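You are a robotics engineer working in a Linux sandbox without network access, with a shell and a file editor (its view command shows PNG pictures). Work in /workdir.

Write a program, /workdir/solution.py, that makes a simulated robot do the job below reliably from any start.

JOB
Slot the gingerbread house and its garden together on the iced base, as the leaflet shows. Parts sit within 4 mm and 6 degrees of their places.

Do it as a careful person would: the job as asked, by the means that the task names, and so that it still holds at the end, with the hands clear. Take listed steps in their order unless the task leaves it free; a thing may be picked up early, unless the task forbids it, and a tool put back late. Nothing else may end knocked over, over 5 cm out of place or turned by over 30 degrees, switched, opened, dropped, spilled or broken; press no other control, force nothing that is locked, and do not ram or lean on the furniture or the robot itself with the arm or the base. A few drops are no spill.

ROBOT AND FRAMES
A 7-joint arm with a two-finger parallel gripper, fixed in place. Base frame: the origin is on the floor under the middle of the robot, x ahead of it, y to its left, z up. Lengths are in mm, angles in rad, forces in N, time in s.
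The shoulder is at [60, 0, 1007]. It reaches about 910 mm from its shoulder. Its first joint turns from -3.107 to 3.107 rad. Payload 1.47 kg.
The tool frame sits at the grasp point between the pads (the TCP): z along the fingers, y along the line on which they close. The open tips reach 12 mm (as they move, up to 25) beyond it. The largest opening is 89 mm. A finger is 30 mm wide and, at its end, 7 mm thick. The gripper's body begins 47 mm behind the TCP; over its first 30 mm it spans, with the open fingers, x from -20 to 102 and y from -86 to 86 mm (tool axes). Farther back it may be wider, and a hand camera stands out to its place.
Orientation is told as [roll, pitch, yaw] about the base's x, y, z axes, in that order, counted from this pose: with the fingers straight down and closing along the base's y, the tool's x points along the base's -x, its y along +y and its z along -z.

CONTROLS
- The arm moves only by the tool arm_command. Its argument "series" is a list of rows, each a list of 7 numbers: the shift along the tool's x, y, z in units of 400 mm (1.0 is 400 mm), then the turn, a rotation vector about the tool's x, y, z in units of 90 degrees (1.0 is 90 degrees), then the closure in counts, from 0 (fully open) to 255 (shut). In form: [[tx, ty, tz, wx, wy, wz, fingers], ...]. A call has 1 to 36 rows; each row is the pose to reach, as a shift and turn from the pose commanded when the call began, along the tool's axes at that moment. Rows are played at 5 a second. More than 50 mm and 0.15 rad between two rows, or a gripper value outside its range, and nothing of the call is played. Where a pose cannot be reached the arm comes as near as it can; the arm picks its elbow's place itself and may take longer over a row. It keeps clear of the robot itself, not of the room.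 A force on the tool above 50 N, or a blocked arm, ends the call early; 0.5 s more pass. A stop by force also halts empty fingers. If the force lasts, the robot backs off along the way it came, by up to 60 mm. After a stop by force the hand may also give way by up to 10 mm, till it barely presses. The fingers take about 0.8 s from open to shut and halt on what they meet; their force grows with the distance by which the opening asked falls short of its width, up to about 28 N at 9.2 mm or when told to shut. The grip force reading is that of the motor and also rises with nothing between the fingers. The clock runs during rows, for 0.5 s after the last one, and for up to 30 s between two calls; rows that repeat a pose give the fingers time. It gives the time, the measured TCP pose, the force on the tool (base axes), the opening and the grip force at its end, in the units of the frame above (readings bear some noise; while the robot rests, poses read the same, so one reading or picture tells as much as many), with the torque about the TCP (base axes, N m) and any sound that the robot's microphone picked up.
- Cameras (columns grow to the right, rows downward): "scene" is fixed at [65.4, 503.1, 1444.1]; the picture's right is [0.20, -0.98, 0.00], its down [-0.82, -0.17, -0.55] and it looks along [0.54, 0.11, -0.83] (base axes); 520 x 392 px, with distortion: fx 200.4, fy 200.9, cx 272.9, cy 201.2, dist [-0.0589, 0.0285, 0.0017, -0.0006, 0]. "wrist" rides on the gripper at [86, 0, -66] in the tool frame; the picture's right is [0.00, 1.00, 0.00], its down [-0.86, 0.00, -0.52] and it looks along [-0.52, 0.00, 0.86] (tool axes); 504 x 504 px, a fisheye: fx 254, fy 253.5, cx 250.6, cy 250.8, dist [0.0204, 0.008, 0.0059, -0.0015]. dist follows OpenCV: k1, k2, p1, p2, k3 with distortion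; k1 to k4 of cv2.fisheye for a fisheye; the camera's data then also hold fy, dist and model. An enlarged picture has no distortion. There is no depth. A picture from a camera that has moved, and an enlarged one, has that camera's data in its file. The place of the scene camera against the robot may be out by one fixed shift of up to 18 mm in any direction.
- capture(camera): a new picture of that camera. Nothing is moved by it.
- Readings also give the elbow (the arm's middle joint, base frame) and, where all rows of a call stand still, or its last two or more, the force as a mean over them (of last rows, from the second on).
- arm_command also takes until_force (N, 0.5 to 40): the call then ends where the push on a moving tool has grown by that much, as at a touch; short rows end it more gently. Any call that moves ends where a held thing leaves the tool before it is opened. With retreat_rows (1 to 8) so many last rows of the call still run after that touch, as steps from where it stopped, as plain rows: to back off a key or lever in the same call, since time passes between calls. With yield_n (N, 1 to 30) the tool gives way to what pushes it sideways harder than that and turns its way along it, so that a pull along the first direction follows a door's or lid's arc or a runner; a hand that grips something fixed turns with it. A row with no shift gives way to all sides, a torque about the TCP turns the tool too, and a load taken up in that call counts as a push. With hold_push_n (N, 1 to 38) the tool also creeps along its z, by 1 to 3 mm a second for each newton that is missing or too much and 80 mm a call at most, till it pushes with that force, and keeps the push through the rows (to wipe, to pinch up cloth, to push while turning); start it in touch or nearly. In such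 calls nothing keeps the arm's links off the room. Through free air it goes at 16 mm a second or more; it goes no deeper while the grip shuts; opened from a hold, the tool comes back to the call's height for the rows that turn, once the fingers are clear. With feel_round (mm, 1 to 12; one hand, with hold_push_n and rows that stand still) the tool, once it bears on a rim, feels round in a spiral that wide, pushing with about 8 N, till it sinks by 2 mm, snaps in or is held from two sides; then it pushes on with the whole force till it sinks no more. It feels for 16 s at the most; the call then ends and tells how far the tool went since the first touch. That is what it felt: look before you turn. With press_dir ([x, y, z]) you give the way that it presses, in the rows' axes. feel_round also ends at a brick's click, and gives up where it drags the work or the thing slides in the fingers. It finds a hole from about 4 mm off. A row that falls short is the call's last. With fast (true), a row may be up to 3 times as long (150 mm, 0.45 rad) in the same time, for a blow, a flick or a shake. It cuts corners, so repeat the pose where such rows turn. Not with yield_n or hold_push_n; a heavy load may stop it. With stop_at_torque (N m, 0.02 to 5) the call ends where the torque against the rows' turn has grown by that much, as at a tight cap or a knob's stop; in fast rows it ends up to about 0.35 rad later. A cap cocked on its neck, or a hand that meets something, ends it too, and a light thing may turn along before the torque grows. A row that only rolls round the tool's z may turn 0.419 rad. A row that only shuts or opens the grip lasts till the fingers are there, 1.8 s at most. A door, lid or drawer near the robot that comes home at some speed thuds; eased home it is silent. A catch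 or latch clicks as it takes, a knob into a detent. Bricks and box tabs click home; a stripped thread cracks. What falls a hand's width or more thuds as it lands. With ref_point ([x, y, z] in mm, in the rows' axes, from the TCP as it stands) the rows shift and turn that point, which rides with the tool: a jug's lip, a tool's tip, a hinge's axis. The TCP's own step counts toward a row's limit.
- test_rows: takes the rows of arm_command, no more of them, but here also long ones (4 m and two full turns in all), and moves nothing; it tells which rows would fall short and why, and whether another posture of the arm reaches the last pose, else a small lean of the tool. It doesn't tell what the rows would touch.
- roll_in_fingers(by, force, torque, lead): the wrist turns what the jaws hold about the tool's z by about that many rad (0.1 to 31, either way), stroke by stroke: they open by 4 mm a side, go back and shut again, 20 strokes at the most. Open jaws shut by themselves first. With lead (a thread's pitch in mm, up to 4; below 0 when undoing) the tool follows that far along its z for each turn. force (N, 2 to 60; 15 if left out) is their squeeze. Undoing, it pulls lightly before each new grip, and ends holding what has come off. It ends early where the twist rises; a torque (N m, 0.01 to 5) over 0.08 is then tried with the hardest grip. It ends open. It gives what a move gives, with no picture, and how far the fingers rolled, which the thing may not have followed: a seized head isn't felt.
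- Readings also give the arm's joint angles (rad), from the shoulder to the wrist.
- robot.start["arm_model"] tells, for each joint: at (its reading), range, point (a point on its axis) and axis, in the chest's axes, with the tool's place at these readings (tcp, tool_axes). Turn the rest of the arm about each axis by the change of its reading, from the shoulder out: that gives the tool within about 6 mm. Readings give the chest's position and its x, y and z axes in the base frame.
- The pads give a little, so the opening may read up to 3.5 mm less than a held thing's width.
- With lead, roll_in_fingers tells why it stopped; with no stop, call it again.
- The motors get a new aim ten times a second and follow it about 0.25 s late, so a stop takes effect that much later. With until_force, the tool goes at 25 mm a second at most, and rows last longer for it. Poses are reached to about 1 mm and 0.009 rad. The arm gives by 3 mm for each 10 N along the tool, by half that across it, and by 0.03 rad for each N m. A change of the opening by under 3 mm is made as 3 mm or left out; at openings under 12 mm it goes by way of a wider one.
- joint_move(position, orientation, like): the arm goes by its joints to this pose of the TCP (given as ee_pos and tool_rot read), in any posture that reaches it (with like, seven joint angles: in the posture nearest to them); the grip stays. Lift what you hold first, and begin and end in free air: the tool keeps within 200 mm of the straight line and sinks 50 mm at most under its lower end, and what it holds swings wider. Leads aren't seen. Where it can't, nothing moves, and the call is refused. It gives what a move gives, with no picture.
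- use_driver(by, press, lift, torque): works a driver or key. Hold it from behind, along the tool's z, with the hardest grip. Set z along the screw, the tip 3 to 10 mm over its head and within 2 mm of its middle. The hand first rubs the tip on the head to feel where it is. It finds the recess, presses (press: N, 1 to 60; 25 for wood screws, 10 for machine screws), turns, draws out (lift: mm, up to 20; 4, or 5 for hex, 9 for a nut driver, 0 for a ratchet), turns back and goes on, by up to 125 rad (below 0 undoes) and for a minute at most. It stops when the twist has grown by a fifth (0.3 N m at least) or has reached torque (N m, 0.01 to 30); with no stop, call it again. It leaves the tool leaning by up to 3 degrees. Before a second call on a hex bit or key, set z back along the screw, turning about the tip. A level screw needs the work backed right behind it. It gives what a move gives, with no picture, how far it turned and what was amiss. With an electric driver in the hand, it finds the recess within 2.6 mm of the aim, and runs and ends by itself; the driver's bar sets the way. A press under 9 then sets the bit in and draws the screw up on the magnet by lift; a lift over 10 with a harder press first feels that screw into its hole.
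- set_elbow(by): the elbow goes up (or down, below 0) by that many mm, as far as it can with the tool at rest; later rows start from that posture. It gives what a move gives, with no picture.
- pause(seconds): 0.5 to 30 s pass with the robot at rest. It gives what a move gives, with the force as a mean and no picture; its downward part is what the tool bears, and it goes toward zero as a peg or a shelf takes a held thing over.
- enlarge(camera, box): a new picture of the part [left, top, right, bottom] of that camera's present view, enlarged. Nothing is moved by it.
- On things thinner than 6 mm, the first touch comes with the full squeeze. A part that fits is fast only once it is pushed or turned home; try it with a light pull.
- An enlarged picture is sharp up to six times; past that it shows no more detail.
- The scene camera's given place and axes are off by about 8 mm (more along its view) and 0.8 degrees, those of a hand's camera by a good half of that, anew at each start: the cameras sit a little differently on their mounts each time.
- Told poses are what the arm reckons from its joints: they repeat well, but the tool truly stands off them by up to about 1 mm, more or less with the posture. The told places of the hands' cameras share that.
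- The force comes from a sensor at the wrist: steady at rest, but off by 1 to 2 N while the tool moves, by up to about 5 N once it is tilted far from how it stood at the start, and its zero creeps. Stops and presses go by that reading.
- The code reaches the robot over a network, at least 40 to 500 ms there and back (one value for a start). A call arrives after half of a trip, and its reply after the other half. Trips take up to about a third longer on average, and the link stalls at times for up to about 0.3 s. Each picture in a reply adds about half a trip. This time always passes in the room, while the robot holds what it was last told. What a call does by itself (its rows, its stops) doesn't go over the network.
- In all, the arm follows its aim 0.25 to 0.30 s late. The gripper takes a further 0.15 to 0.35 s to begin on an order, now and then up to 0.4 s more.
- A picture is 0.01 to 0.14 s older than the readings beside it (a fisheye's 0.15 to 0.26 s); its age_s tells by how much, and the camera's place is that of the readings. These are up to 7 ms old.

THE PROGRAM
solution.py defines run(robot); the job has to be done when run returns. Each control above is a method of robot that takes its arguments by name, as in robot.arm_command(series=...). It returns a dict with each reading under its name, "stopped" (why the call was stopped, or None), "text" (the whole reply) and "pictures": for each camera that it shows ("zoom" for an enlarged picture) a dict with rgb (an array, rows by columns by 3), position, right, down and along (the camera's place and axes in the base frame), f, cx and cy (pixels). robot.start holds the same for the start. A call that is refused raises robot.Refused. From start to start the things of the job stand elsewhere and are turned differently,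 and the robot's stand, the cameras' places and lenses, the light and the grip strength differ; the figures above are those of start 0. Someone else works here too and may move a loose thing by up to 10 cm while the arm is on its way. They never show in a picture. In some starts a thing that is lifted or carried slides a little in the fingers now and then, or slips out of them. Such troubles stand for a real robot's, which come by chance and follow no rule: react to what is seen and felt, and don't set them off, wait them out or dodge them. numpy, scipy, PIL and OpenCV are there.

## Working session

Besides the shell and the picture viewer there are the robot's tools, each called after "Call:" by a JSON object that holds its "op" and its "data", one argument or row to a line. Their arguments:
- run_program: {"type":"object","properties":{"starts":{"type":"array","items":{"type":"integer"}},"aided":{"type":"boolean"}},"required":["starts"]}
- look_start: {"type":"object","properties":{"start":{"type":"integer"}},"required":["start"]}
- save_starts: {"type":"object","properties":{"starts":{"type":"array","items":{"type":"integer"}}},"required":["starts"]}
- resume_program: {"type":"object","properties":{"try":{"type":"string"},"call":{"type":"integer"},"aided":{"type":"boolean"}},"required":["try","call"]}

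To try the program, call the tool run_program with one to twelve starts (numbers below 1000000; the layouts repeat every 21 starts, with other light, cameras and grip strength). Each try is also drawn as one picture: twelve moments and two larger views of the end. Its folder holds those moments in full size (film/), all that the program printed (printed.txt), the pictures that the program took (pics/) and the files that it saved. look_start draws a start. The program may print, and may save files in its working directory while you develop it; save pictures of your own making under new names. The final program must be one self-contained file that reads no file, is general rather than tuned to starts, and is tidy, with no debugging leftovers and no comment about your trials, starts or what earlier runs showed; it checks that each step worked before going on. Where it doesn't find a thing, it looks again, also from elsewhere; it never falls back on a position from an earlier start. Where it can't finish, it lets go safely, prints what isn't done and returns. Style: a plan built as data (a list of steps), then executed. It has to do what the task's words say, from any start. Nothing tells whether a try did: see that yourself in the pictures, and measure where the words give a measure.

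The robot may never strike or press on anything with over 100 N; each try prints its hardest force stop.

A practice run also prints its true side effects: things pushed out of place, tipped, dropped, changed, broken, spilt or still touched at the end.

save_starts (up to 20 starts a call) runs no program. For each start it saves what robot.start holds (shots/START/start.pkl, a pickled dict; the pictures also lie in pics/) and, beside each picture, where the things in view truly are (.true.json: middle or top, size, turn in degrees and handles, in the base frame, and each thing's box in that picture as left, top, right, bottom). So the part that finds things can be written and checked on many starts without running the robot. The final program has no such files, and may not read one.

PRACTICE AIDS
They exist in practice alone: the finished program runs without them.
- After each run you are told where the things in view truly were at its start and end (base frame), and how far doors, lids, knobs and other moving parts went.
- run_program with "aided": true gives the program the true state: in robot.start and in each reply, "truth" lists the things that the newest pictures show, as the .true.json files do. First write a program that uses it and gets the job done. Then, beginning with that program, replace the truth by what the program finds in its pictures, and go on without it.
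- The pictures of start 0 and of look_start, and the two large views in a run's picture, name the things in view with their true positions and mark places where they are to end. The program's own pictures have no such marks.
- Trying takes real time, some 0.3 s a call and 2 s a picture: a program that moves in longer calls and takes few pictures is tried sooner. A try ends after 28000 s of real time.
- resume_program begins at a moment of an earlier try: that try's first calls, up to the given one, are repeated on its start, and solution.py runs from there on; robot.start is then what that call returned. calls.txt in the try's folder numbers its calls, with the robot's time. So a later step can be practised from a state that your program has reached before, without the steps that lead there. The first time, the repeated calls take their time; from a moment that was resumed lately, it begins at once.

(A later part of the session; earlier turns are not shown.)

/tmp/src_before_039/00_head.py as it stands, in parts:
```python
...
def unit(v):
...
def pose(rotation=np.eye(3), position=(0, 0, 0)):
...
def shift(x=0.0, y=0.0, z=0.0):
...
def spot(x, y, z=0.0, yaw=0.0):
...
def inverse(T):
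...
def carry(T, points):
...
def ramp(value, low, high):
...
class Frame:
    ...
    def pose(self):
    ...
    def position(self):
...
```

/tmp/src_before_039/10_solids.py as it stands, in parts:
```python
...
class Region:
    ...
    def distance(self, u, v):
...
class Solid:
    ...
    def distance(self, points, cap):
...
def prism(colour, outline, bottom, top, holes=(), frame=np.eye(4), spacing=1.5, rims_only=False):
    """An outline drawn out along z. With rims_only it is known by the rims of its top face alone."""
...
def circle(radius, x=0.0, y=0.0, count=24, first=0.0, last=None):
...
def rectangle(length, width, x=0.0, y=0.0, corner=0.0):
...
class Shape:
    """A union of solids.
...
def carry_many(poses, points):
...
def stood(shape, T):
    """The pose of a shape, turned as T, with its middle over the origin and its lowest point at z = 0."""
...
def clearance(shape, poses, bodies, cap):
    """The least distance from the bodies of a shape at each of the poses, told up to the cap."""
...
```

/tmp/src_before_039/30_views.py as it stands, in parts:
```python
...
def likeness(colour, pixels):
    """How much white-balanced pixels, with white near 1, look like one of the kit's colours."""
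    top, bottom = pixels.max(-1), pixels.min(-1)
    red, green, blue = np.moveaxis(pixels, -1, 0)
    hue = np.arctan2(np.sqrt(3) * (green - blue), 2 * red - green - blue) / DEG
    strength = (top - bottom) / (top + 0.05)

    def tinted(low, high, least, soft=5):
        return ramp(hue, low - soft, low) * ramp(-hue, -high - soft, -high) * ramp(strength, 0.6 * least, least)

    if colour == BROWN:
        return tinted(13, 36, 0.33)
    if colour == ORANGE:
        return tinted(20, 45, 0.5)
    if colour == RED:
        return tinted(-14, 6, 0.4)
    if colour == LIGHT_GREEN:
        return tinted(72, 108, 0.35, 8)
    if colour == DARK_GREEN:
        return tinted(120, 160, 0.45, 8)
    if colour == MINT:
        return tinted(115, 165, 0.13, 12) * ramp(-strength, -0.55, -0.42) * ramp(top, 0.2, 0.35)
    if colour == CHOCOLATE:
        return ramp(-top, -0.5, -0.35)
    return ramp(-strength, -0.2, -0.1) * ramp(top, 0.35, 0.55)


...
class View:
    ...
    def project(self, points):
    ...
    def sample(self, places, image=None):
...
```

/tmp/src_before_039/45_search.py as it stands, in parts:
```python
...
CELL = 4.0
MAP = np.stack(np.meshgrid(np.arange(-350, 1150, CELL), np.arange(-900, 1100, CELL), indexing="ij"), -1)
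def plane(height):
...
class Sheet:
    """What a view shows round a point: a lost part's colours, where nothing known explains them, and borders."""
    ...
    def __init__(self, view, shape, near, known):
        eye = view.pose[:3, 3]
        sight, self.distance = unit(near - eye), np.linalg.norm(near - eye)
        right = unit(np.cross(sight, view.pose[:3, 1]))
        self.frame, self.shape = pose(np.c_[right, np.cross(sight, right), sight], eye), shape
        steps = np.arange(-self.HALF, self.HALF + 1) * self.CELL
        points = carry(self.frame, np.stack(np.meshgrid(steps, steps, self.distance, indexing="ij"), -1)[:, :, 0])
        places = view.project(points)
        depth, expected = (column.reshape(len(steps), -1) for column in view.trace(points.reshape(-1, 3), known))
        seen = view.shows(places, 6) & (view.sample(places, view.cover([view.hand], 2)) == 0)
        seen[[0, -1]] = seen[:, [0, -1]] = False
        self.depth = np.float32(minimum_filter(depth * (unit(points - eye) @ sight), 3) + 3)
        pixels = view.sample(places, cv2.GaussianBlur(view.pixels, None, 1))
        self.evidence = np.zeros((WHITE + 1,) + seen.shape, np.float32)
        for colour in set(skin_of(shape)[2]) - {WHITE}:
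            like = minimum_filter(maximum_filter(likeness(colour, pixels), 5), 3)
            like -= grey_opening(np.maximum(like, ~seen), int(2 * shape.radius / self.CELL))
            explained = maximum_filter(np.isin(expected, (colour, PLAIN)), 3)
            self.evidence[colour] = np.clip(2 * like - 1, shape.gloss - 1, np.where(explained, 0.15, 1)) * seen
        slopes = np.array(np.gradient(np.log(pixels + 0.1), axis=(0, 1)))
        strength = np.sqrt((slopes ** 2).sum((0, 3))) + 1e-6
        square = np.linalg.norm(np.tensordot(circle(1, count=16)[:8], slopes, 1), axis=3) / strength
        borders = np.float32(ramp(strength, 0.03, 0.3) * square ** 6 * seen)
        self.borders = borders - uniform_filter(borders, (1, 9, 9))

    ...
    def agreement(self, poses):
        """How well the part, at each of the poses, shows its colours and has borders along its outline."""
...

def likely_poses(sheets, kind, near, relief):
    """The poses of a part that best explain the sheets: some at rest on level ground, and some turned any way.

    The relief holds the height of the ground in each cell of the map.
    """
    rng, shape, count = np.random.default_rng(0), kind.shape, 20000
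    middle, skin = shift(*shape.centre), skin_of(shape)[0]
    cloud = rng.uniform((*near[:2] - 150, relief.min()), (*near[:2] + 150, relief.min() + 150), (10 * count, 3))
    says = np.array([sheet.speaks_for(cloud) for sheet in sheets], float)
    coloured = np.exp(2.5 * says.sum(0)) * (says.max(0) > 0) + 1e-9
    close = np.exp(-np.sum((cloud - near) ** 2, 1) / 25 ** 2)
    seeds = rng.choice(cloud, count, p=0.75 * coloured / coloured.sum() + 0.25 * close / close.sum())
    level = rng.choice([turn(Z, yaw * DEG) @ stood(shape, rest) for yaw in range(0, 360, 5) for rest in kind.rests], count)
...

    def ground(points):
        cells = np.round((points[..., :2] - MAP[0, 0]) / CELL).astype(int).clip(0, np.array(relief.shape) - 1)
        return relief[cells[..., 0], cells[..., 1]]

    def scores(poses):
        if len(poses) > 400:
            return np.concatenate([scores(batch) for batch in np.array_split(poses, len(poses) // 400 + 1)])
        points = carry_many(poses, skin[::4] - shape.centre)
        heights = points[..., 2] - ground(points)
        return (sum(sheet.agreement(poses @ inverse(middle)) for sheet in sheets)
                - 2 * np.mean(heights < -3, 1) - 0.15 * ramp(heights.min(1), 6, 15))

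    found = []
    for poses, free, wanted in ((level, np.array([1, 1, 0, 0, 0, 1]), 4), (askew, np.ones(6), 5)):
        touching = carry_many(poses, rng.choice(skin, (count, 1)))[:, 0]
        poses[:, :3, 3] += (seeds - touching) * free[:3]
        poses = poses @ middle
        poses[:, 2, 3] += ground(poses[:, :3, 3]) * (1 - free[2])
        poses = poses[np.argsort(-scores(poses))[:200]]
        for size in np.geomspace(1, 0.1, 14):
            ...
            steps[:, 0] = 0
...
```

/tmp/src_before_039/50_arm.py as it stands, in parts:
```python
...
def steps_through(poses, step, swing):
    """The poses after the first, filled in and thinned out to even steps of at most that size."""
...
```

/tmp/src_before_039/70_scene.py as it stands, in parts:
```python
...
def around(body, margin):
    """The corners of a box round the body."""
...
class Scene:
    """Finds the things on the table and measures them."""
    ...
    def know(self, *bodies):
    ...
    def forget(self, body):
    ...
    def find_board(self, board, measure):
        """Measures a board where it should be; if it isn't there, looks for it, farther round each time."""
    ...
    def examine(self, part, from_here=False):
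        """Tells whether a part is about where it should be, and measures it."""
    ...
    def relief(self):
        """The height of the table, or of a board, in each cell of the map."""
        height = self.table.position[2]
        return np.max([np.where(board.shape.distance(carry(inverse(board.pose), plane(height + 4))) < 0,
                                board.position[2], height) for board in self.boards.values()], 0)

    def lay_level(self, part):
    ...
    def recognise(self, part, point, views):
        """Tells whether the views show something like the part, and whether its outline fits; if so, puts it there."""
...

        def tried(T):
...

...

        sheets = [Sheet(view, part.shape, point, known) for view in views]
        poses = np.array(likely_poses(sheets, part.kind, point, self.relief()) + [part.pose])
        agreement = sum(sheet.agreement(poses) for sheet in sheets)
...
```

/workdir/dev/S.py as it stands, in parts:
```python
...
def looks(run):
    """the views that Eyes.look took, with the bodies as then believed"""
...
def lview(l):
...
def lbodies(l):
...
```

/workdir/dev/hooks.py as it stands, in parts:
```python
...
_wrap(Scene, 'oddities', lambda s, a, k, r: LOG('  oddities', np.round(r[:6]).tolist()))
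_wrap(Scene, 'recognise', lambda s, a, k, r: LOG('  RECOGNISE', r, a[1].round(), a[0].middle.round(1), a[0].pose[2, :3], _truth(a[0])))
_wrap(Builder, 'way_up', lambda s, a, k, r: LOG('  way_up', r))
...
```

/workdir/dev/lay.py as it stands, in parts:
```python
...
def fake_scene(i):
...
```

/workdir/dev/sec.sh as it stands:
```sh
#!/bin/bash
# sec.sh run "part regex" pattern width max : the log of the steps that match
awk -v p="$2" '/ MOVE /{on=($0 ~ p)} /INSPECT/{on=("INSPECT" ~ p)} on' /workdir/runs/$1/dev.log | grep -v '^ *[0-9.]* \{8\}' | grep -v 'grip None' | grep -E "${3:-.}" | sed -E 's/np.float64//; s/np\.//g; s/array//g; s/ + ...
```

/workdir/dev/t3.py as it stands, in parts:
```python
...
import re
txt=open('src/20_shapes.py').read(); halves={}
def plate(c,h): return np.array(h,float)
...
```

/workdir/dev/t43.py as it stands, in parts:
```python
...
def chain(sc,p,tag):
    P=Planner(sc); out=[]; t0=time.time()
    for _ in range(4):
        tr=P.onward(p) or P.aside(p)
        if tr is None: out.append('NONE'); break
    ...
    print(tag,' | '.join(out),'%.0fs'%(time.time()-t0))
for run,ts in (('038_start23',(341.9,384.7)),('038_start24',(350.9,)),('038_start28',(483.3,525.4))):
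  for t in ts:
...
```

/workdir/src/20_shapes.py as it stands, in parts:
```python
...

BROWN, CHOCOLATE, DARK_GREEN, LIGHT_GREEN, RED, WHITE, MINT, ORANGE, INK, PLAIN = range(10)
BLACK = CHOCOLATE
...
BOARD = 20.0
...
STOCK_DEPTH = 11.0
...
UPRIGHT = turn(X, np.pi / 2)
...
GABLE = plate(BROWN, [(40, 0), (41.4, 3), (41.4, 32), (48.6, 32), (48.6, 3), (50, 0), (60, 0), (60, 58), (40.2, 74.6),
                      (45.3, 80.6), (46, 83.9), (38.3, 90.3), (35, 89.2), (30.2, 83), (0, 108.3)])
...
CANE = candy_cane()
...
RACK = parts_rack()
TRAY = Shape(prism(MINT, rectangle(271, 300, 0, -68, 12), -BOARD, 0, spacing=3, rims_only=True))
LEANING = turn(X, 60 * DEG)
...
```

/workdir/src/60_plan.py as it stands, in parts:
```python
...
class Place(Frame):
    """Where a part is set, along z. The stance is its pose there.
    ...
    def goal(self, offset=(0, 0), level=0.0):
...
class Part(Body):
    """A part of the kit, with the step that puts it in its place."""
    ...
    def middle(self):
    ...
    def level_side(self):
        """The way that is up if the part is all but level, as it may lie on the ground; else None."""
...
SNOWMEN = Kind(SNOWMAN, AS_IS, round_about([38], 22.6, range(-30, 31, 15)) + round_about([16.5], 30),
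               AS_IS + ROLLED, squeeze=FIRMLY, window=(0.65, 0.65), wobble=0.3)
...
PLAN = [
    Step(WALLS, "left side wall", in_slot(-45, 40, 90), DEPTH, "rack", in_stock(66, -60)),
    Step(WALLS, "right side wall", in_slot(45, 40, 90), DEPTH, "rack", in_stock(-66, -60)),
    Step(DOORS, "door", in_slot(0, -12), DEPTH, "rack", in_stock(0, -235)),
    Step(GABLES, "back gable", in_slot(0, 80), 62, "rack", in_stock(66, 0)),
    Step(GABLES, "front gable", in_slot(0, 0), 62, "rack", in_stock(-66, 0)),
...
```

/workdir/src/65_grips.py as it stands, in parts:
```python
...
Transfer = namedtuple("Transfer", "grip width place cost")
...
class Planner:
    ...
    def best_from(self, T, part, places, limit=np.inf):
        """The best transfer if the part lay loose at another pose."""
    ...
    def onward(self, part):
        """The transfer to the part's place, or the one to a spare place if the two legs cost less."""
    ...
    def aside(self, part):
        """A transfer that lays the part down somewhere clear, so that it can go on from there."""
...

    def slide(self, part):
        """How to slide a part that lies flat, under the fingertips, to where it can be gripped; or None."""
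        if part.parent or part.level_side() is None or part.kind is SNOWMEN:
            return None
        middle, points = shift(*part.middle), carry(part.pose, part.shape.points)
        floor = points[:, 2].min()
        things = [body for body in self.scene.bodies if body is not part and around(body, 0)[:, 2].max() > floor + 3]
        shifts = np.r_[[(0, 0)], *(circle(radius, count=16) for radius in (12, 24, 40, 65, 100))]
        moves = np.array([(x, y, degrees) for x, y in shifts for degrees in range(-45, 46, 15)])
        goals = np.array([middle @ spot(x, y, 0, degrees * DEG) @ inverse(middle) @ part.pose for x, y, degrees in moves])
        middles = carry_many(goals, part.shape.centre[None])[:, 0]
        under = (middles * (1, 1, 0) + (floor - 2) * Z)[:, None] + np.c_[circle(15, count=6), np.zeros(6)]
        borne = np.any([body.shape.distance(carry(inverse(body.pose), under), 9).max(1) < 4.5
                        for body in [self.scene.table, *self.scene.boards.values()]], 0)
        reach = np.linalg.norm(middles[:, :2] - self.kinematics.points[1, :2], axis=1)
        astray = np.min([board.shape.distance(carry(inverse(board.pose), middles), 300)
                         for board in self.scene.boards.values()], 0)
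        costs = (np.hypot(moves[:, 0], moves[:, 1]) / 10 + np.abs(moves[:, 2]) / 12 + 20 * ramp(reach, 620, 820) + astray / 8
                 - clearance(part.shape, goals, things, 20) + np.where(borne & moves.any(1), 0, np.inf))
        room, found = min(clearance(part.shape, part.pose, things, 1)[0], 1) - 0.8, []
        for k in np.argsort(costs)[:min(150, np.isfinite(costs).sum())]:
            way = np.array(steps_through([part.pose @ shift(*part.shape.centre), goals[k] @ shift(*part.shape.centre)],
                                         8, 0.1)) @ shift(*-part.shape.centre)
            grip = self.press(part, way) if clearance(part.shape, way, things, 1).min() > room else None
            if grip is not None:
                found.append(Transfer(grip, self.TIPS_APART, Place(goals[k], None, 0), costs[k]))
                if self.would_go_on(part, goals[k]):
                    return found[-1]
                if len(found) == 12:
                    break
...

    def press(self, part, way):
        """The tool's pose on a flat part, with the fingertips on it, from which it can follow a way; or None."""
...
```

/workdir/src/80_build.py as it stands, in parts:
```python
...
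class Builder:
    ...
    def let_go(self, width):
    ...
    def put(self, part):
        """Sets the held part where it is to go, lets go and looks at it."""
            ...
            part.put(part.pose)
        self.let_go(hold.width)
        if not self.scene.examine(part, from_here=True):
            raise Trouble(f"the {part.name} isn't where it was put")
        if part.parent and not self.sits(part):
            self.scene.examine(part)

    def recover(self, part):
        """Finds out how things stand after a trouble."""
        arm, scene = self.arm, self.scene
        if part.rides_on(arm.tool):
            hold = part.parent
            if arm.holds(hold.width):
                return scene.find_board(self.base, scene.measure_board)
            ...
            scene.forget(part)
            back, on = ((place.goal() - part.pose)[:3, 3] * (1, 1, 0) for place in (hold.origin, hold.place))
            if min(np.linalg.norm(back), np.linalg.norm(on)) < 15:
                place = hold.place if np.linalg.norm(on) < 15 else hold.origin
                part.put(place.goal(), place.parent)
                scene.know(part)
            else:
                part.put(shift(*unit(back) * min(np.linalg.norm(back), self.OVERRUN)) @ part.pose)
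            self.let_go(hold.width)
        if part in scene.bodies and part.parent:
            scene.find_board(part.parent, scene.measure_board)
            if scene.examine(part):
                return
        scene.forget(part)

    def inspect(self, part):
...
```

```bash
cd /workdir; python3 - <<'E'
import re
s=open('/workdir/src/65_grips.py').read()
a=s.index('    def slide(self, part):'); b=s.index('    def press(self, part, way):')
s=s[:a]+'''    def slide(self, part):
        """How to slide a part that lies flat, under the fingertips, to where it can be gripped; or None."""
        if part.parent or part.level_side() is None or part.kind is SNOWMEN:
            return None
        boards, floor = self.scene.boards.values(), carry(part.pose, part.shape.points)[:, 2].min()
        things = [body for body in self.scene.bodies if body is not part and around(body, 0)[:, 2].max() > floor + 3]
        moves = np.concatenate([circle(radius, count=32) for radius in (12, 24, 40, 65, 100, 140)])
        goals = np.array([shift(*move) @ part.pose for move in moves])
        middles = carry_many(goals, part.shape.centre[None])[:, 0]
        under = (middles * (1, 1, 0) + (floor - 2) * Z)[:, None] + np.c_[circle(15, count=6), np.zeros(6)]
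        borne = np.any([body.shape.distance(carry(inverse(body.pose), under), 9).max(1) < 4.5
                        for body in [self.scene.table, *boards]], 0)
        astray = np.min([board.shape.distance(carry(inverse(board.pose), middles), 300) for board in boards], 0)
        reach = np.linalg.norm(middles[:, :2] - self.kinematics.points[1, :2], axis=1)
        costs = (np.linalg.norm(moves, axis=1) / 10 + astray / 8 + 30 * ramp(reach, 620, 820)
                 - clearance(part.shape, goals, things, 20) + np.where(borne, 0, np.inf))
        room, found = min(clearance(part.shape, part.pose, things, 1)[0], 1) - 0.8, []
        for k in np.argsort(costs)[:np.isfinite(costs).sum()]:
            way = np.array(steps_through([part.pose, goals[k]], 8, 0.1))
            grip = self.press(part, way) if clearance(part.shape, way, things, 1).min() > room else None
            if grip is not None:
                found.append(Transfer(grip, self.TIPS_APART, Place(goals[k], None, 0), costs[k]))
                if self.can_be_taken(part, goals[k]):
                    return found[-1]
                if len(found) == 20:
                    break
        return found[0] if found else None

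'''+s[b:]
s=s.replace('''    def slide(self, part):''','''    def can_be_taken(self, part, T):
        return self.best_from(T, part, [Place(T, None, 0)]) is not None

    def slide(self, part):''')
open('/workdir/src/65_grips.py','w').write(s)
s=open('/workdir/dev/t43.py').read()
s=s.replace("tr=P.onward(p) or P.aside(p)","tr=P.onward(p) or P.aside(p) or P.slide(p)").replace("range(4)","range(5)")
s=s[:s.index("for run,ts")]
open('/workdir/dev/chain.py','w').write(s)
E
cat > dev/t44.py <<'E'
exec(open('/workdir/dev/chain.py').read())
rng=np.random.default_rng(0)
for i in (2,4,9,0):
  for k in (3,4):
   for n in range(3):
    sc=fake_scene(i)
    for q in sc.parts[:k]: q.put(sc.base.pose@q.step.place,sc.base)
    p=sc.parts[k]
    for _ in range(200):
        p.put(sc.boards['rack'].pose@spot(66*(1 if k==3 else -1)+rng.uniform(-30,30),rng.uniform(-70,0),0,rng.uniform(0,6.28))@stood(GABLE,UPRIGHT))
        if clearance(GABLE,p.pose,[q for q in sc.parts if q is not p],2)[0]>0.5: break
    chain(sc,p,(i,k,'r%.0f'%np.hypot(*(p.middle[:2]-[60,0]))))
E
timeout 570 python3 dev/t44.py
```

```text
(2, 3, 'r704') w13 55/36 c21 a65 | w6 32/20 c2 HOME 21s
(2, 3, 'r732') w13 20/20 c16 a0 | w13 55/36 c19 a65 | w6 32/20 c3 HOME 22s
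(2, 3, 'r728') w13 50/37 c23 a65 | w6 32/20 c2 HOME 15s
(2, 4, 'r831') w16 40/40 c11 a0 | w13 40/40 c23 a0 | w13 50/37 c18 a65 | w6 32/20 c2 HOME 13s
(2, 4, 'r803') w16 40/40 c9 a0 | w13 0/0 c16 a0 | w13 50/37 c18 a65 | w6 32/20 c2 HOME 15s
(2, 4, 'r823') w13 50/50 c25 a0 | w13 50/37 c18 a65 | w6 32/20 c2 HOME 13s
(4, 3, 'r684') w13 15/57 c19 a45 | w6 46/10 c4 HOME 8s
(4, 3, 'r693') w13 0/55 c20 a55 | w6 35/0 c2 HOME 3s
(4, 3, 'r682') w13 45/32 c17 a55 | w6 35/0 c2 HOME 1s
(4, 4, 'r758') w13 0/55 c20 a55 | w6 35/0 c2 HOME 2s
(4, 4, 'r787') w13 40/33 c21 a55 | w6 35/0 c2 HOME 2s
(4, 4, 'r773') w13 40/33 c18 a55 | w6 35/0 c2 HOME 1s
(9, 3, 'r721') w13 0/55 c17 a55 | w6 35/0 c2 HOME 3s
(9, 3, 'r661') w13 15/57 c17 a45 | w6 45/0 c4 HOME 15s
(9, 3, 'r677') w13 0/55 c17 a55 | w6 35/0 c2 HOME 3s
(9, 4, 'r822') w13 45/32 c17 a55 | w6 35/0 c2 HOME 1s
(9, 4, 'r814') w16 40/40 c6 a0 | w13 0/55 c17 a55 | w6 35/0 c2 HOME 4s
(9, 4, 'r811') w13 45/45 c26 a0 | w13 0/55 c15 a55 | w6 35/0 c2 HOME 2s
(0, 3, 'r649') w13 0/65 c19 a65 | w6 25/0 c1 HOME 4s
(0, 3, 'r625') w13 0/65 c19 a65 | w6 25/0 c1 HOME 5s
(0, 3, 'r641') w13 0/65 c21 a65 | w6 25/0 c1 HOME 7s
(0, 4, 'r724') w13 20/61 c21 a45 | w6 48/20 c8 HOME 6s
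(0, 4, 'r720') w13 45/38 c18 a65 | w6 25/0 c1 HOME 3s
(0, 4, 'r723') w13 0/65 c19 a65 | w6 25/0 c1 HOME 3s
```

```bash
cd /workdir; cat dev/t34.py | head -30; for r in runs/03[3-8]_*; do dev/sec.sh $(basename $r) "candy" "RECOG" 135 3 | sed "s|^|$(basename $r) |; s/RECOGNISE//"; done
```

```text
exec(open('/workdir/dev/S.py').read())
def door(gloss,w=0.8,col=WHITE):
    def arch(r): return np.r_[[(r,11)],circle(r,0,34,9,0,np.pi),[(-r,11)]]
    ic=np.r_[arch(11+w),arch(11-w)[::-1]]
    return Shape(*DOOR.solids[:1],*(prism(col,ic,s*2.85-.25,s*2.85+.25,frame=UPRIGHT) for s in (1,-1)),gloss=gloss)
IM=[]
V={'old':Shape(*DOOR.solids[:1]),'arch':door(0),'g.3':door(.3),'g.6':door(.6)}
for run in ['032_start%d'%k for k in (3,5,6,7)]:
  L=looks(run)
  log=open(f'/workdir/runs/{run}/dev.log').read().split('\n'); ti=float([l for l in log if 'INSPECT' in l][0].split()[0])
  import re
  def near(l):
    B=lbodies(l); v=lview(l); p=carry(B['base'].pose,[0,-12,16.]); return abs(np.linalg.norm(v.pose[:3,3]-p)-200)<9
  W=[l for l in L if l['t']>ti and l['cam']=='wrist' and near(l)][:2]; print([l['t'] for l in W])
  for pair in (W[:2],):
    if len(pair)<2: continue
    out=[]
    for name,sh in V.items():
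        B=lbodies(pair[0]); d=B.setdefault('door',Body('door',sh,np.eye(4))); d.shape=sh; d.put(B['base'].pose@PLAN[2].place,B['base']); T0=d.local
        views=[lview(l) for l in pair]
        free={d:DOORS.misfit,B['base']:ON_TABLE}|{v.carrier:freedom(.5,.12) for v in views}
        f=Fit(views,[b for b in B.values() if b.rides_on(B['base'])],free,list(B.values()),6)
        if name=='g.3': IM+=[draw(v,[o for o in f.outlines if o.body is d],0.75) for v in views]
        s=between(T0,d.local); out.append('%s %d/%.2f %s'%(name,*f.support(d),np.r_[s[:3],s[3:]/DEG].round(1)))
    print(run,pair[0]['t'],'\n   '+'\n   '.join(out))

cv2.imwrite('v/a.png',np.vstack([np.hstack((IM+IM*4)[k:k+4]) for k in (0,4)]))
035_start0 1078.5  (True_, True_) [550. 194. 768.] [591.1 202.7 764.1] [ 0.03 -1. -0.01] TRUE [-0.9 0. 2.4] yaw -0.4 tilt 90
036_start4 2603.5  (True_, True_) [ 474. -154. 768.] [ 473.5 -172.2 766.2] [-0.94 -0.01 0.35] TRUE [-0.5 0.5 1. ] yaw 11.7 tilt 70
036_start6 5819.2  (True_, True_) [434. -63. 768.] [450.5 -78.4 766.8] [-0.19 -0.97 0.14] TRUE [ 0.6 -0.3 0.2] yaw -1.0 tilt 82
038_start23 1446.8  (True_, False_) [482. 444. 768.] [560.4 271.6 788.1] [ 0.28 -0.8 0.53] 
038_start23 1477.9  (True_, False_) [560. 272. 788.] [554.5 346.5 762.8] [ 0.18 0.6 -0.78] TRUE [ 9.4 6.5 14.6] yaw 45.7 tilt 120
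038_start23 1506.7  (True_, False_) [554. 346. 763.] [700.5 216.6 776.5] [-0.15 0.87 0.47] 
038_start26 1485.3  (True_, False_) [405. -97. 768.] [393.7 -87.5 788. ] [0.58 0.31 0.76] TRUE [-10.8 -9.9 4.3] yaw -6.2 tilt 4
038_start26 1506.0  (True_, True_) [394. -88. 788.] [394. -83.5 790.5] [0.77 0.29 0.57] TRUE [-13.6 -10.2 8.7] yaw 2.8 tilt 4
038_start26 1594.8  (True_, True_) [397. -85. 768.] [402.6 -84.1 788.9] [0.77 0.01 0.64] TRUE [-14.3 0.5 6.3] yaw 0.9 tilt 2
```

```bash
cd /workdir; python3 - <<'E'
import sys; sys.path.insert(0,'/workdir/dev'); from ed import sub
sub('20_shapes.py','''TRAY = Shape(prism(MINT, rectangle(271, 300, 0, -68, 12), -BOARD, 0, spacing=3, rims_only=True))''',
'''TRAY = Shape(prism(MINT, rectangle(271, 300, 0, -68, 12), -BOARD, 0, [circle(4.5, x, -113) for x in (-95.7, -35.7)],
                   spacing=3, rims_only=True))''')
sub('45_search.py','''def likely_poses(sheets, kind, near, relief):''','''def likely_poses(sheets, kind, near, relief, slots):''')
sub('45_search.py','''    The relief holds the height of the ground in each cell of the map.
''','''    The relief holds the height of the ground in each cell of the map, and slots tells where it has one.
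''')
sub('45_search.py','''    def ground(points):
        cells = np.round((points[..., :2] - MAP[0, 0]) / CELL).astype(int).clip(0, np.array(relief.shape) - 1)
        return relief[cells[..., 0], cells[..., 1]]
''','''    def cells(points):
        i, j = np.moveaxis(np.round((points[..., :2] - MAP[0, 0]) / CELL).astype(int), -1, 0)
        return i.clip(0, len(MAP) - 1), j.clip(0, MAP.shape[1] - 1)
''')
sub('45_search.py','''        heights = points[..., 2] - ground(points)
        return (sum(sheet.agreement(poses @ inverse(middle)) for sheet in sheets)
                - 2 * np.mean(heights < -3, 1) - 0.15 * ramp(heights.min(1), 6, 15))''','''        heights = points[..., 2] - relief[cells(points)]
        return (sum(sheet.agreement(poses @ inverse(middle)) for sheet in sheets)
                - 2 * np.mean(heights < -3 - STOCK_DEPTH * slots[cells(points)], 1) - 0.15 * ramp(heights.min(1), 6, 15))''')
sub('45_search.py','poses[:, 2, 3] += ground(poses[:, :3, 3]) *','poses[:, 2, 3] += relief[cells(poses[:, :3, 3])] *')
sub('70_scene.py','''        """The height of the table, or of a board, in each cell of the map."""
        height = self.table.position[2]
        return np.max([np.where(board.shape.distance(carry(inverse(board.pose), plane(height + 4))) < 0,
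                                board.position[2], height) for board in self.boards.values()], 0)
''','''        """The height of the table, or of a board, in each cell of the map, and whether a slot is there."""
        height = self.table.position[2]
        low, high = (np.array([board.shape.distance(carry(inverse(board.pose), plane(height + z))) < 0
                               for board in self.boards.values()]) for z in (4, 16))
        relief = np.max([np.where(cells, board.position[2], height) for cells, board in zip(low, self.boards.values())], 0)
        return relief, maximum_filter((low & ~high).any(0), 3)
''')
sub('70_scene.py','point, self.relief())','point, *self.relief())')
sub('80_build.py','''            back, on = ((place.goal() - part.pose)[:3, 3] * (1, 1, 0) for place in (hold.origin, hold.place))
            if min(np.linalg.norm(back), np.linalg.norm(on)) < 15:
                place = hold.place if np.linalg.norm(on) < 15 else hold.origin
                part.put(place.goal(), place.parent)
                scene.know(part)
            else:
                part.put(shift(*unit(back) * min(np.linalg.norm(back), self.OVERRUN)) @ part.pose)
            self.let_go(hold.width)
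        if part in scene.bodies and part.parent:
            scene.find_board(part.parent, scene.measure_board)
            if scene.examine(part):
                return
        scene.forget(part)
''','''            self.let_go(hold.width)
            back, on = ((place.goal() - part.pose)[:3, 3] * (1, 1, 0) for place in (hold.origin, hold.place))
            way_back = np.linalg.norm(back)
            fell = shift(*unit(back) * min(way_back, self.OVERRUN)) @ part.pose
            for place, close in ((hold.place, np.linalg.norm(on) < 15), (hold.origin, way_back < 2 * self.OVERRUN)):
                part.put(place.goal(), place.parent)
                if close and self.stands(part):
                    return
            part.put(fell)
        elif not self.stands(part):
            scene.forget(part)
''')
sub('80_build.py','''    def recover(self, part):''','''    def stands(self, part):
        """Tells whether the part stands in a board about as it should, wherever that board is now."""
        if part.parent:
            self.scene.find_board(part.parent, self.scene.measure_board)
            self.scene.know(part)
            if self.scene.examine(part):
                return True
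        self.scene.forget(part)
        return False

    def recover(self, part):''')
sub('80_build.py','''        elif not self.stands(part):
            scene.forget(part)
''','''        elif part in scene.bodies:
            self.stands(part)
''')
E
cat > dev/rec.py <<'E'
exec(open('/workdir/dev/lay.py').read())
def rec_scene(l):
    B=lbodies(l); sc=Scene.__new__(Scene); sc.table=B['table']; sc.boards={k:B[k] for k in ('base','rack','tray')}; sc.base=B['base']
    sc.parts=[Part(s,B[s.label].pose if s.label in B else np.eye(4)) for s in PLAN]
    sc.bodies=[b for b in B.values() if b.name not in [s.label for s in PLAN]]+[p for p in sc.parts if p.name in B]
    return sc
def rec_case(run,t,k,point,n=3):
    L=[l for l in looks(run) if l['t']<=t+0.05][-n:]; sc=rec_scene(L[-1]); p=sc.parts[k]; sc.forget(p)
    return sc,p,np.array(point,float),[lview(l) for l in L]
def sheet_img(views,p,extra=()):
    ims=[]
    for v in views:
        im=np.ascontiguousarray(v.picture['rgb'][...,::-1]).copy(); c=v.project(p.middle[None])[0]
        for T,col in [(p.pose,(255,255,0))]+[(T,(255,0,255)) for T in extra]:
            for u in v.project(carry(T,p.shape.points[::2])): cv2.circle(im,tuple(np.clip(u,-999,999).astype(int).tolist()),0,col,-1)
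        x,y=np.clip(c-100,0,np.array(im.shape[1::-1])-200).astype(int); ims.append(cv2.resize(im[y:y+200,x:x+200],(260,260)))
    return np.hstack(ims+[ims[0]*0]*(4-len(ims)))
CASES=[('038_start23',1477.9,13,(560,272,788),4),('038_start23',1506.7,13,(554,346,763),4),('038_start23',1582.0,13,(546,352,768),3),('038_start23',1602.5,13,(552,345,768),4),
 ('038_start26',1485.3,13,(405,-97,768),3),('038_start26',1506.0,13,(394,-88,788),4),('038_start26',1594.8,13,(397,-85,768),3),('038_start25',1576.5,15,(495,290,768),3),
 ('035_start0',1078.5,13,(550,194,768),3),('036_start4',2603.5,13,(474,-154,768),3),('036_start6',5819.2,13,(434,-63,768),3)]
if __name__=='__main__':
    out=[]
    for i in map(int,sys.argv[1:]):
        sc,p,point,views=rec_case(*CASES[i]); t0=time.time(); r=sc.recognise(p,point,views); print(i,r,p.middle.round(),p.pose[:3,2],'%.0fs'%(time.time()-t0)); out.append(sheet_img(views,p))
    cv2.imwrite('v/a.png',np.vstack(out[:4]))
E
python3 dev/rec.py 1 2 3 4 0 5 6 7 8 9 10
```

```text
1 (np.True_, np.False_) [543. 351. 778.] [-0.48  0.46 -0.75] 20s
2 (np.True_, np.False_) [535. 351. 759.] [-0.5   0.28  0.82] 15s
3 (np.True_, np.False_) [695. 221. 780.] [ 0.73 -0.49 -0.48] 15s
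4 (np.True_, np.False_) [395. -86. 786.] [ 0.22 -0.61  0.76] 16s
0 (np.True_, np.False_) [550. 349. 775.] [-0.43  0.45 -0.78] 23s
5 (np.True_, np.True_) [402. -98. 782.] [-0.03 -0.04  1.  ] 22s
6 (np.True_, np.True_) [418.  30. 775.] [ 0.    1.   -0.01] 18s
7 (np.True_, np.True_) [502. 311. 766.] [-0.02  0.    1.  ] 10sTraceback (most recent call last):
  File "/workdir/dev/rec.py", line 24, in <module>
    sc,p,point,views=rec_case(*CASES[i]); t0=time.time(); r=sc.recognise(p,point,views); print(i,r,p.middle.round(),p.pose[:3,2],'%.0fs'%(time.time()-t0)); out.append(sheet_img(views,p))
                     ~~~~~~~~^^^^^^^^^^^
  File "/workdir/dev/rec.py", line 9, in rec_case
    return sc,p,np.array(point,float),[lview(l) for l in L]
                                       ~~~~~^^^
  File "<string>", line 49, in lview
KeyError: 'file'
```

View /workdir/v/a.png

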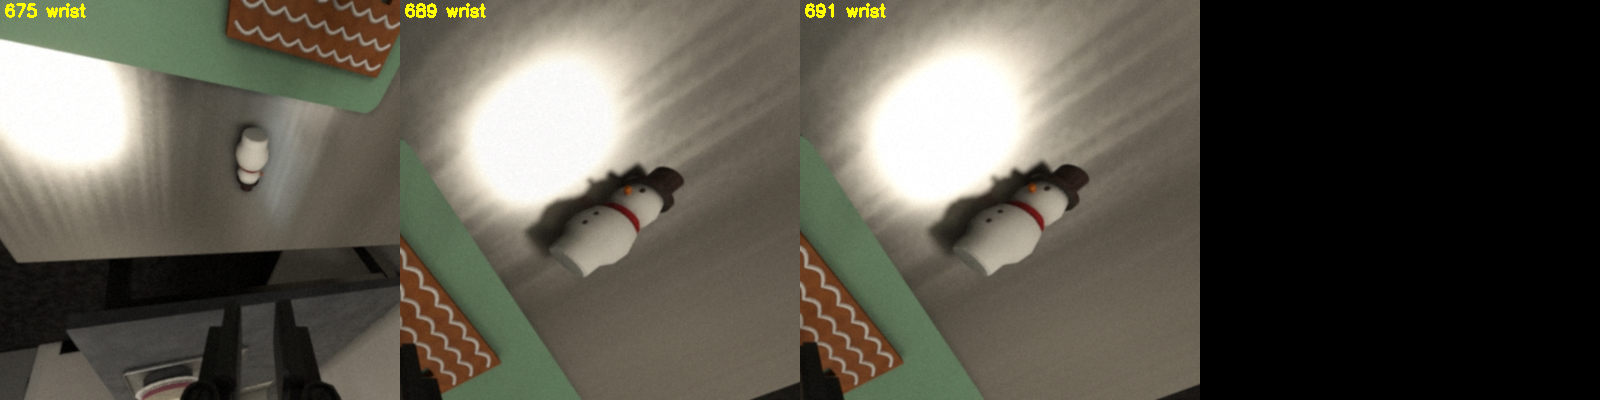

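```bash
cd /workdir; python3 dev/rec.py 1 2 4 6
```

```text
1 (np.True_, np.False_) [543. 351. 778.] [-0.48  0.46 -0.75] 22s
2 (np.True_, np.False_) [535. 351. 759.] [-0.5   0.28  0.82] 15s
4 (np.True_, np.False_) [395. -86. 786.] [ 0.22 -0.61  0.76] 16s
6 (np.True_, np.True_) [418.  30. 775.] [ 0.    1.   -0.01] 18s
```

View /workdir/v/a.png

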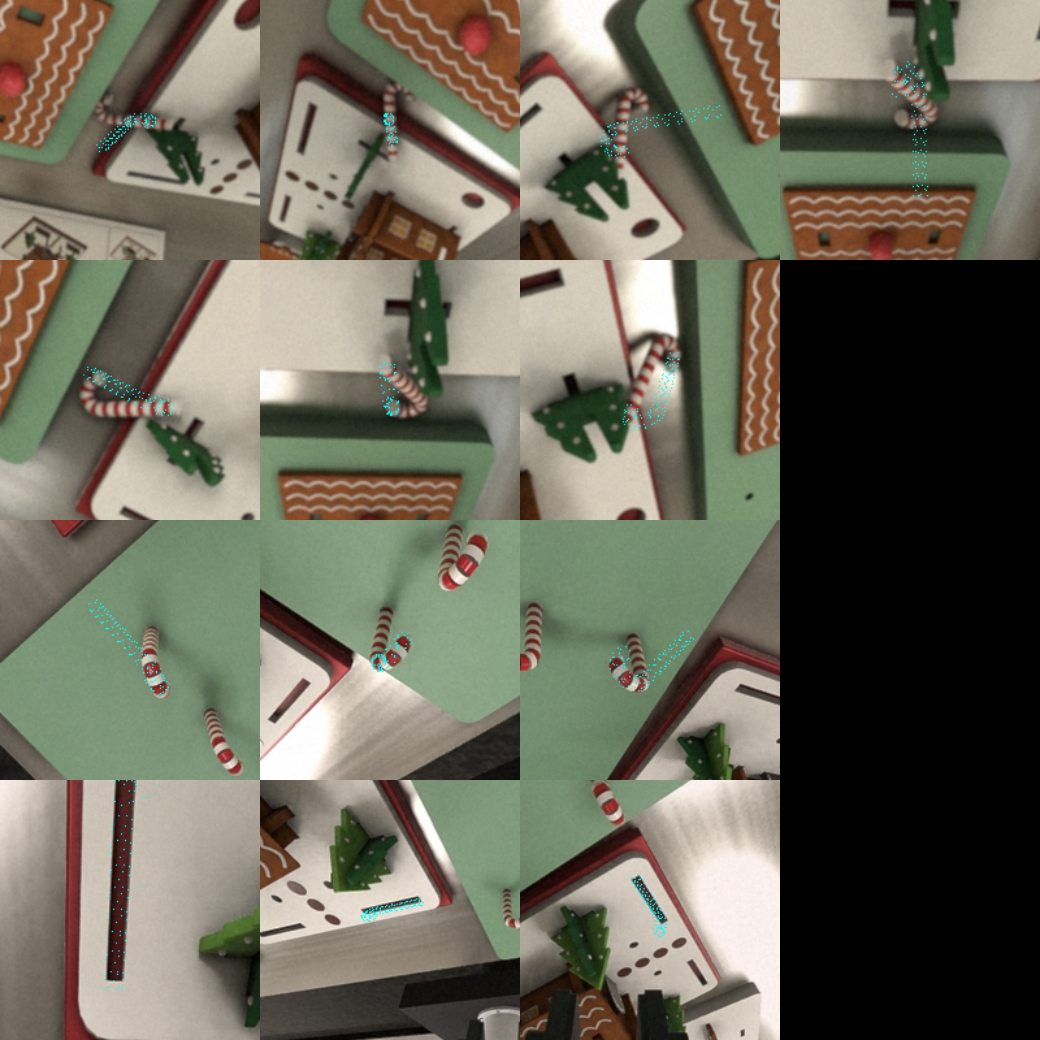

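```bash
cd /workdir; cat > dev/t45.py <<'E'
exec(open('/workdir/dev/rec.py').read().split("if __name__")[0])
rows=[]
for i in (2,4,1):
    sc,p,point,views=rec_case(*CASES[i]); known=[b for b in sc.bodies if b is not sc.table]; r=[]
    for v in views[-3:]:
        s=Sheet(v,p.shape,point,known); steps=np.arange(-s.HALF,s.HALF+1)*s.CELL
        pts=carry(s.frame,np.stack(np.meshgrid(steps,steps,s.distance,indexing='ij'),-1)[:,:,0]); px=v.sample(v.project(pts))
        c=slice(60,160); r+=[cv2.resize(np.uint8(np.clip(px[c,c,::-1]*220,0,255)),(240,240),interpolation=0),cv2.resize(np.uint8((s.evidence[RED][c,c,None].repeat(3,2)+1)*127),(240,240),interpolation=0)]
    rows.append(np.hstack(r))
cv2.imwrite('v/a.png',np.vstack(rows))
E
python3 dev/t45.py
```

```text
(no output)
```

View /workdir/v/a.png

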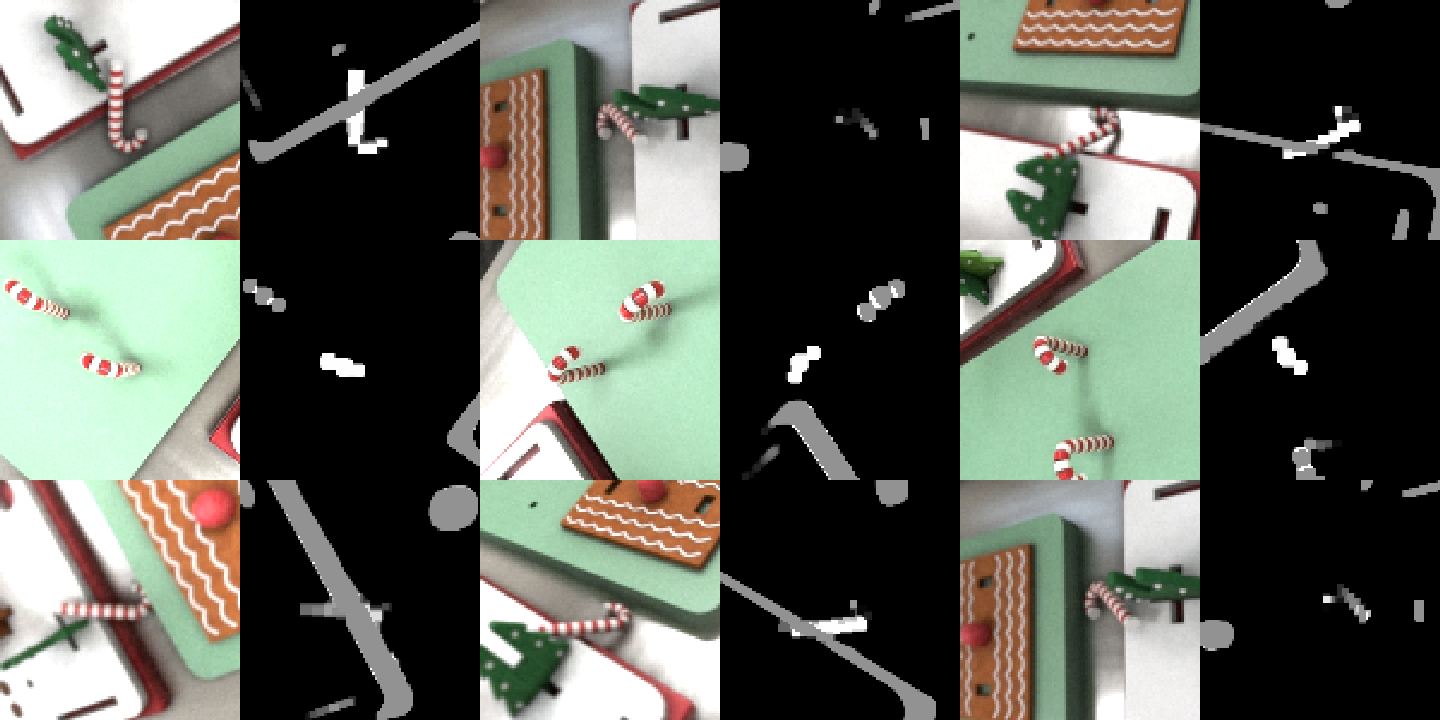

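```bash
cd /workdir; python3 - <<'E'
import sys; sys.path.insert(0,'/workdir/dev'); from ed import sub
sub('20_shapes.py','MINT, ORANGE, INK, PLAIN = range(10)','MINT, ORANGE, PINK, INK, PLAIN = range(11)')
sub('30_views.py','''    if colour == LIGHT_GREEN:''','''    if colour == PINK:
        return np.maximum(tinted(-14, 6, 0.4), tinted(-18, 26, 0.16, 8) * ramp(-strength, -0.55, -0.45))
    if colour == LIGHT_GREEN:''')
sub('45_search.py','''            like = minimum_filter(maximum_filter(likeness(colour, pixels), 5), 3)
''','''            looks_like = (PINK, BROWN) if shape is CANE else (colour,)
            like = minimum_filter(maximum_filter(likeness(looks_like[0], pixels), 5), 5 if shape is CANE else 3)
''')
sub('45_search.py','np.isin(expected, (colour, PLAIN))','np.isin(expected, (colour, PLAIN, *looks_like))')
E
cat > dev/t46.py <<'E'
exec(open('/workdir/dev/rec.py').read().split("if __name__")[0])
import re
def auto_cases(runs,only_ok=True):
    out=[]
    for run in runs:
        k=None; prev=-1; n=3
        for line in open(f'/workdir/runs/{run}/dev.log'):
            if ' MOVE ' in line: k=[s.label for s in PLAN].index(line.split('MOVE ')[1].strip())
            if 'RECOGNISE' in line:
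                nums=[list(map(float,x.split())) for x in re.findall(r'\[([^\]]*)\]',line)]
                t=float(line.split()[0]); ok='np.True_, np.True_' in line
                n=4 if prev!=-1 and np.linalg.norm(np.subtract(prev,nums[0]))<1.5 else 3
                prev=-1 if ok else nums[1]
                if ok or not only_ok: out.append((run,t,5 if k is None else k,nums[0],n,nums[1],nums[3] if len(nums)>3 else None))
    return out
if __name__=='__main__':
    C=auto_cases(['038_start%d'%s for s in range(21,30)]); seen=set(); C2=[]
    for c in C:
        if (c[0],c[2]) not in seen: seen.add((c[0],c[2])); C2.append(c)
    C2=[c for c in C2 if c[2]!=5 or c[0][-2:] in('21','22','23')]
    for c in C2[int(sys.argv[1])::2]:
        sc,p,point,views=rec_case(*c[:5]); r=sc.recognise(p,point,views); known=[b for b in sc.bodies if b is not sc.table]
        ag=sum(Sheet(v,p.shape,point,known).agreement(p.pose[None])[0] for v in views)
        print(c[0][-2:],c[1],p.name,bool(r[1]),'moved %.1f'%np.linalg.norm(p.middle-c[5]),'true',c[6],'ag %.2f'%ag,flush=True)
E
python3 dev/rec.py 1 2 4 6 0 3 5 7 > /tmp/o1 & timeout 560 python3 dev/t46.py 0 > /tmp/o2; wait; cat /tmp/o1 /tmp/o2
```

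```text
1 (np.True_, np.True_) [538. 350. 757.] [ 0.87 -0.09 -0.49] 24s
2 (np.True_, np.False_) [551. 352. 778.] [ 0.01  0.16 -0.99] 20s
4 (np.True_, np.True_) [402. -99. 782.] [-0.01 -0.02  1.  ] 17s
6 (np.True_, np.False_) [ 402. -104.  798.] [-0.01  0.62 -0.79] 16s
0 (np.True_, np.False_) [566. 344. 770.] [-0.48  0.44 -0.76] 21s
3 (np.True_, np.False_) [652. 181. 774.] [-0.57  0.66  0.49] 19s
5 (np.True_, np.True_) [402. -98. 782.] [-0.03 -0.04  1.  ] 23s
7 (np.True_, np.True_) [502. 311. 766.] [-0.02  0.    1.  ] 9s
21 72.6 snowman True moved 0.0 true None ag 0.36
21 867.1 chimney True moved 0.1 true None ag 0.24
22 75.8 snowman True moved 0.0 true None ag 0.39
22 981.1 right light tree half True moved 0.0 true [-0.1, 0.1, 1.2] ag 0.51
23 316.4 back gable True moved 0.0 true [1.5, 0.8, -0.1] ag 1.06
23 1948.9 left candy cane True moved 0.1 true [-2.4, 1.0, 0.2] ag 0.62
25 228.9 right side wall True moved 0.1 true [0.7, 0.0, 0.7] ag 0.49
25 1652.1 left fence True moved 4.4 true [0.8, -0.7, -13.4] ag 0.70
26 731.4 left roof panel True moved 0.0 true [-0.4, 0.2, -0.2] ag 1.15
26 1506.0 left candy cane True moved 19.0 true [-13.6, -10.2, 8.7] ag 0.55
27 568.1 left roof panel True moved 1.3 true [-0.5, -0.7, 1.6] ag 1.17
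28 455.9 back gable True moved 0.1 true [-0.1, 1.4, -1.2] ag 1.02
29 349.1 door True moved 0.1 true [0.1, -0.2, -0.3] ag 1.07
```

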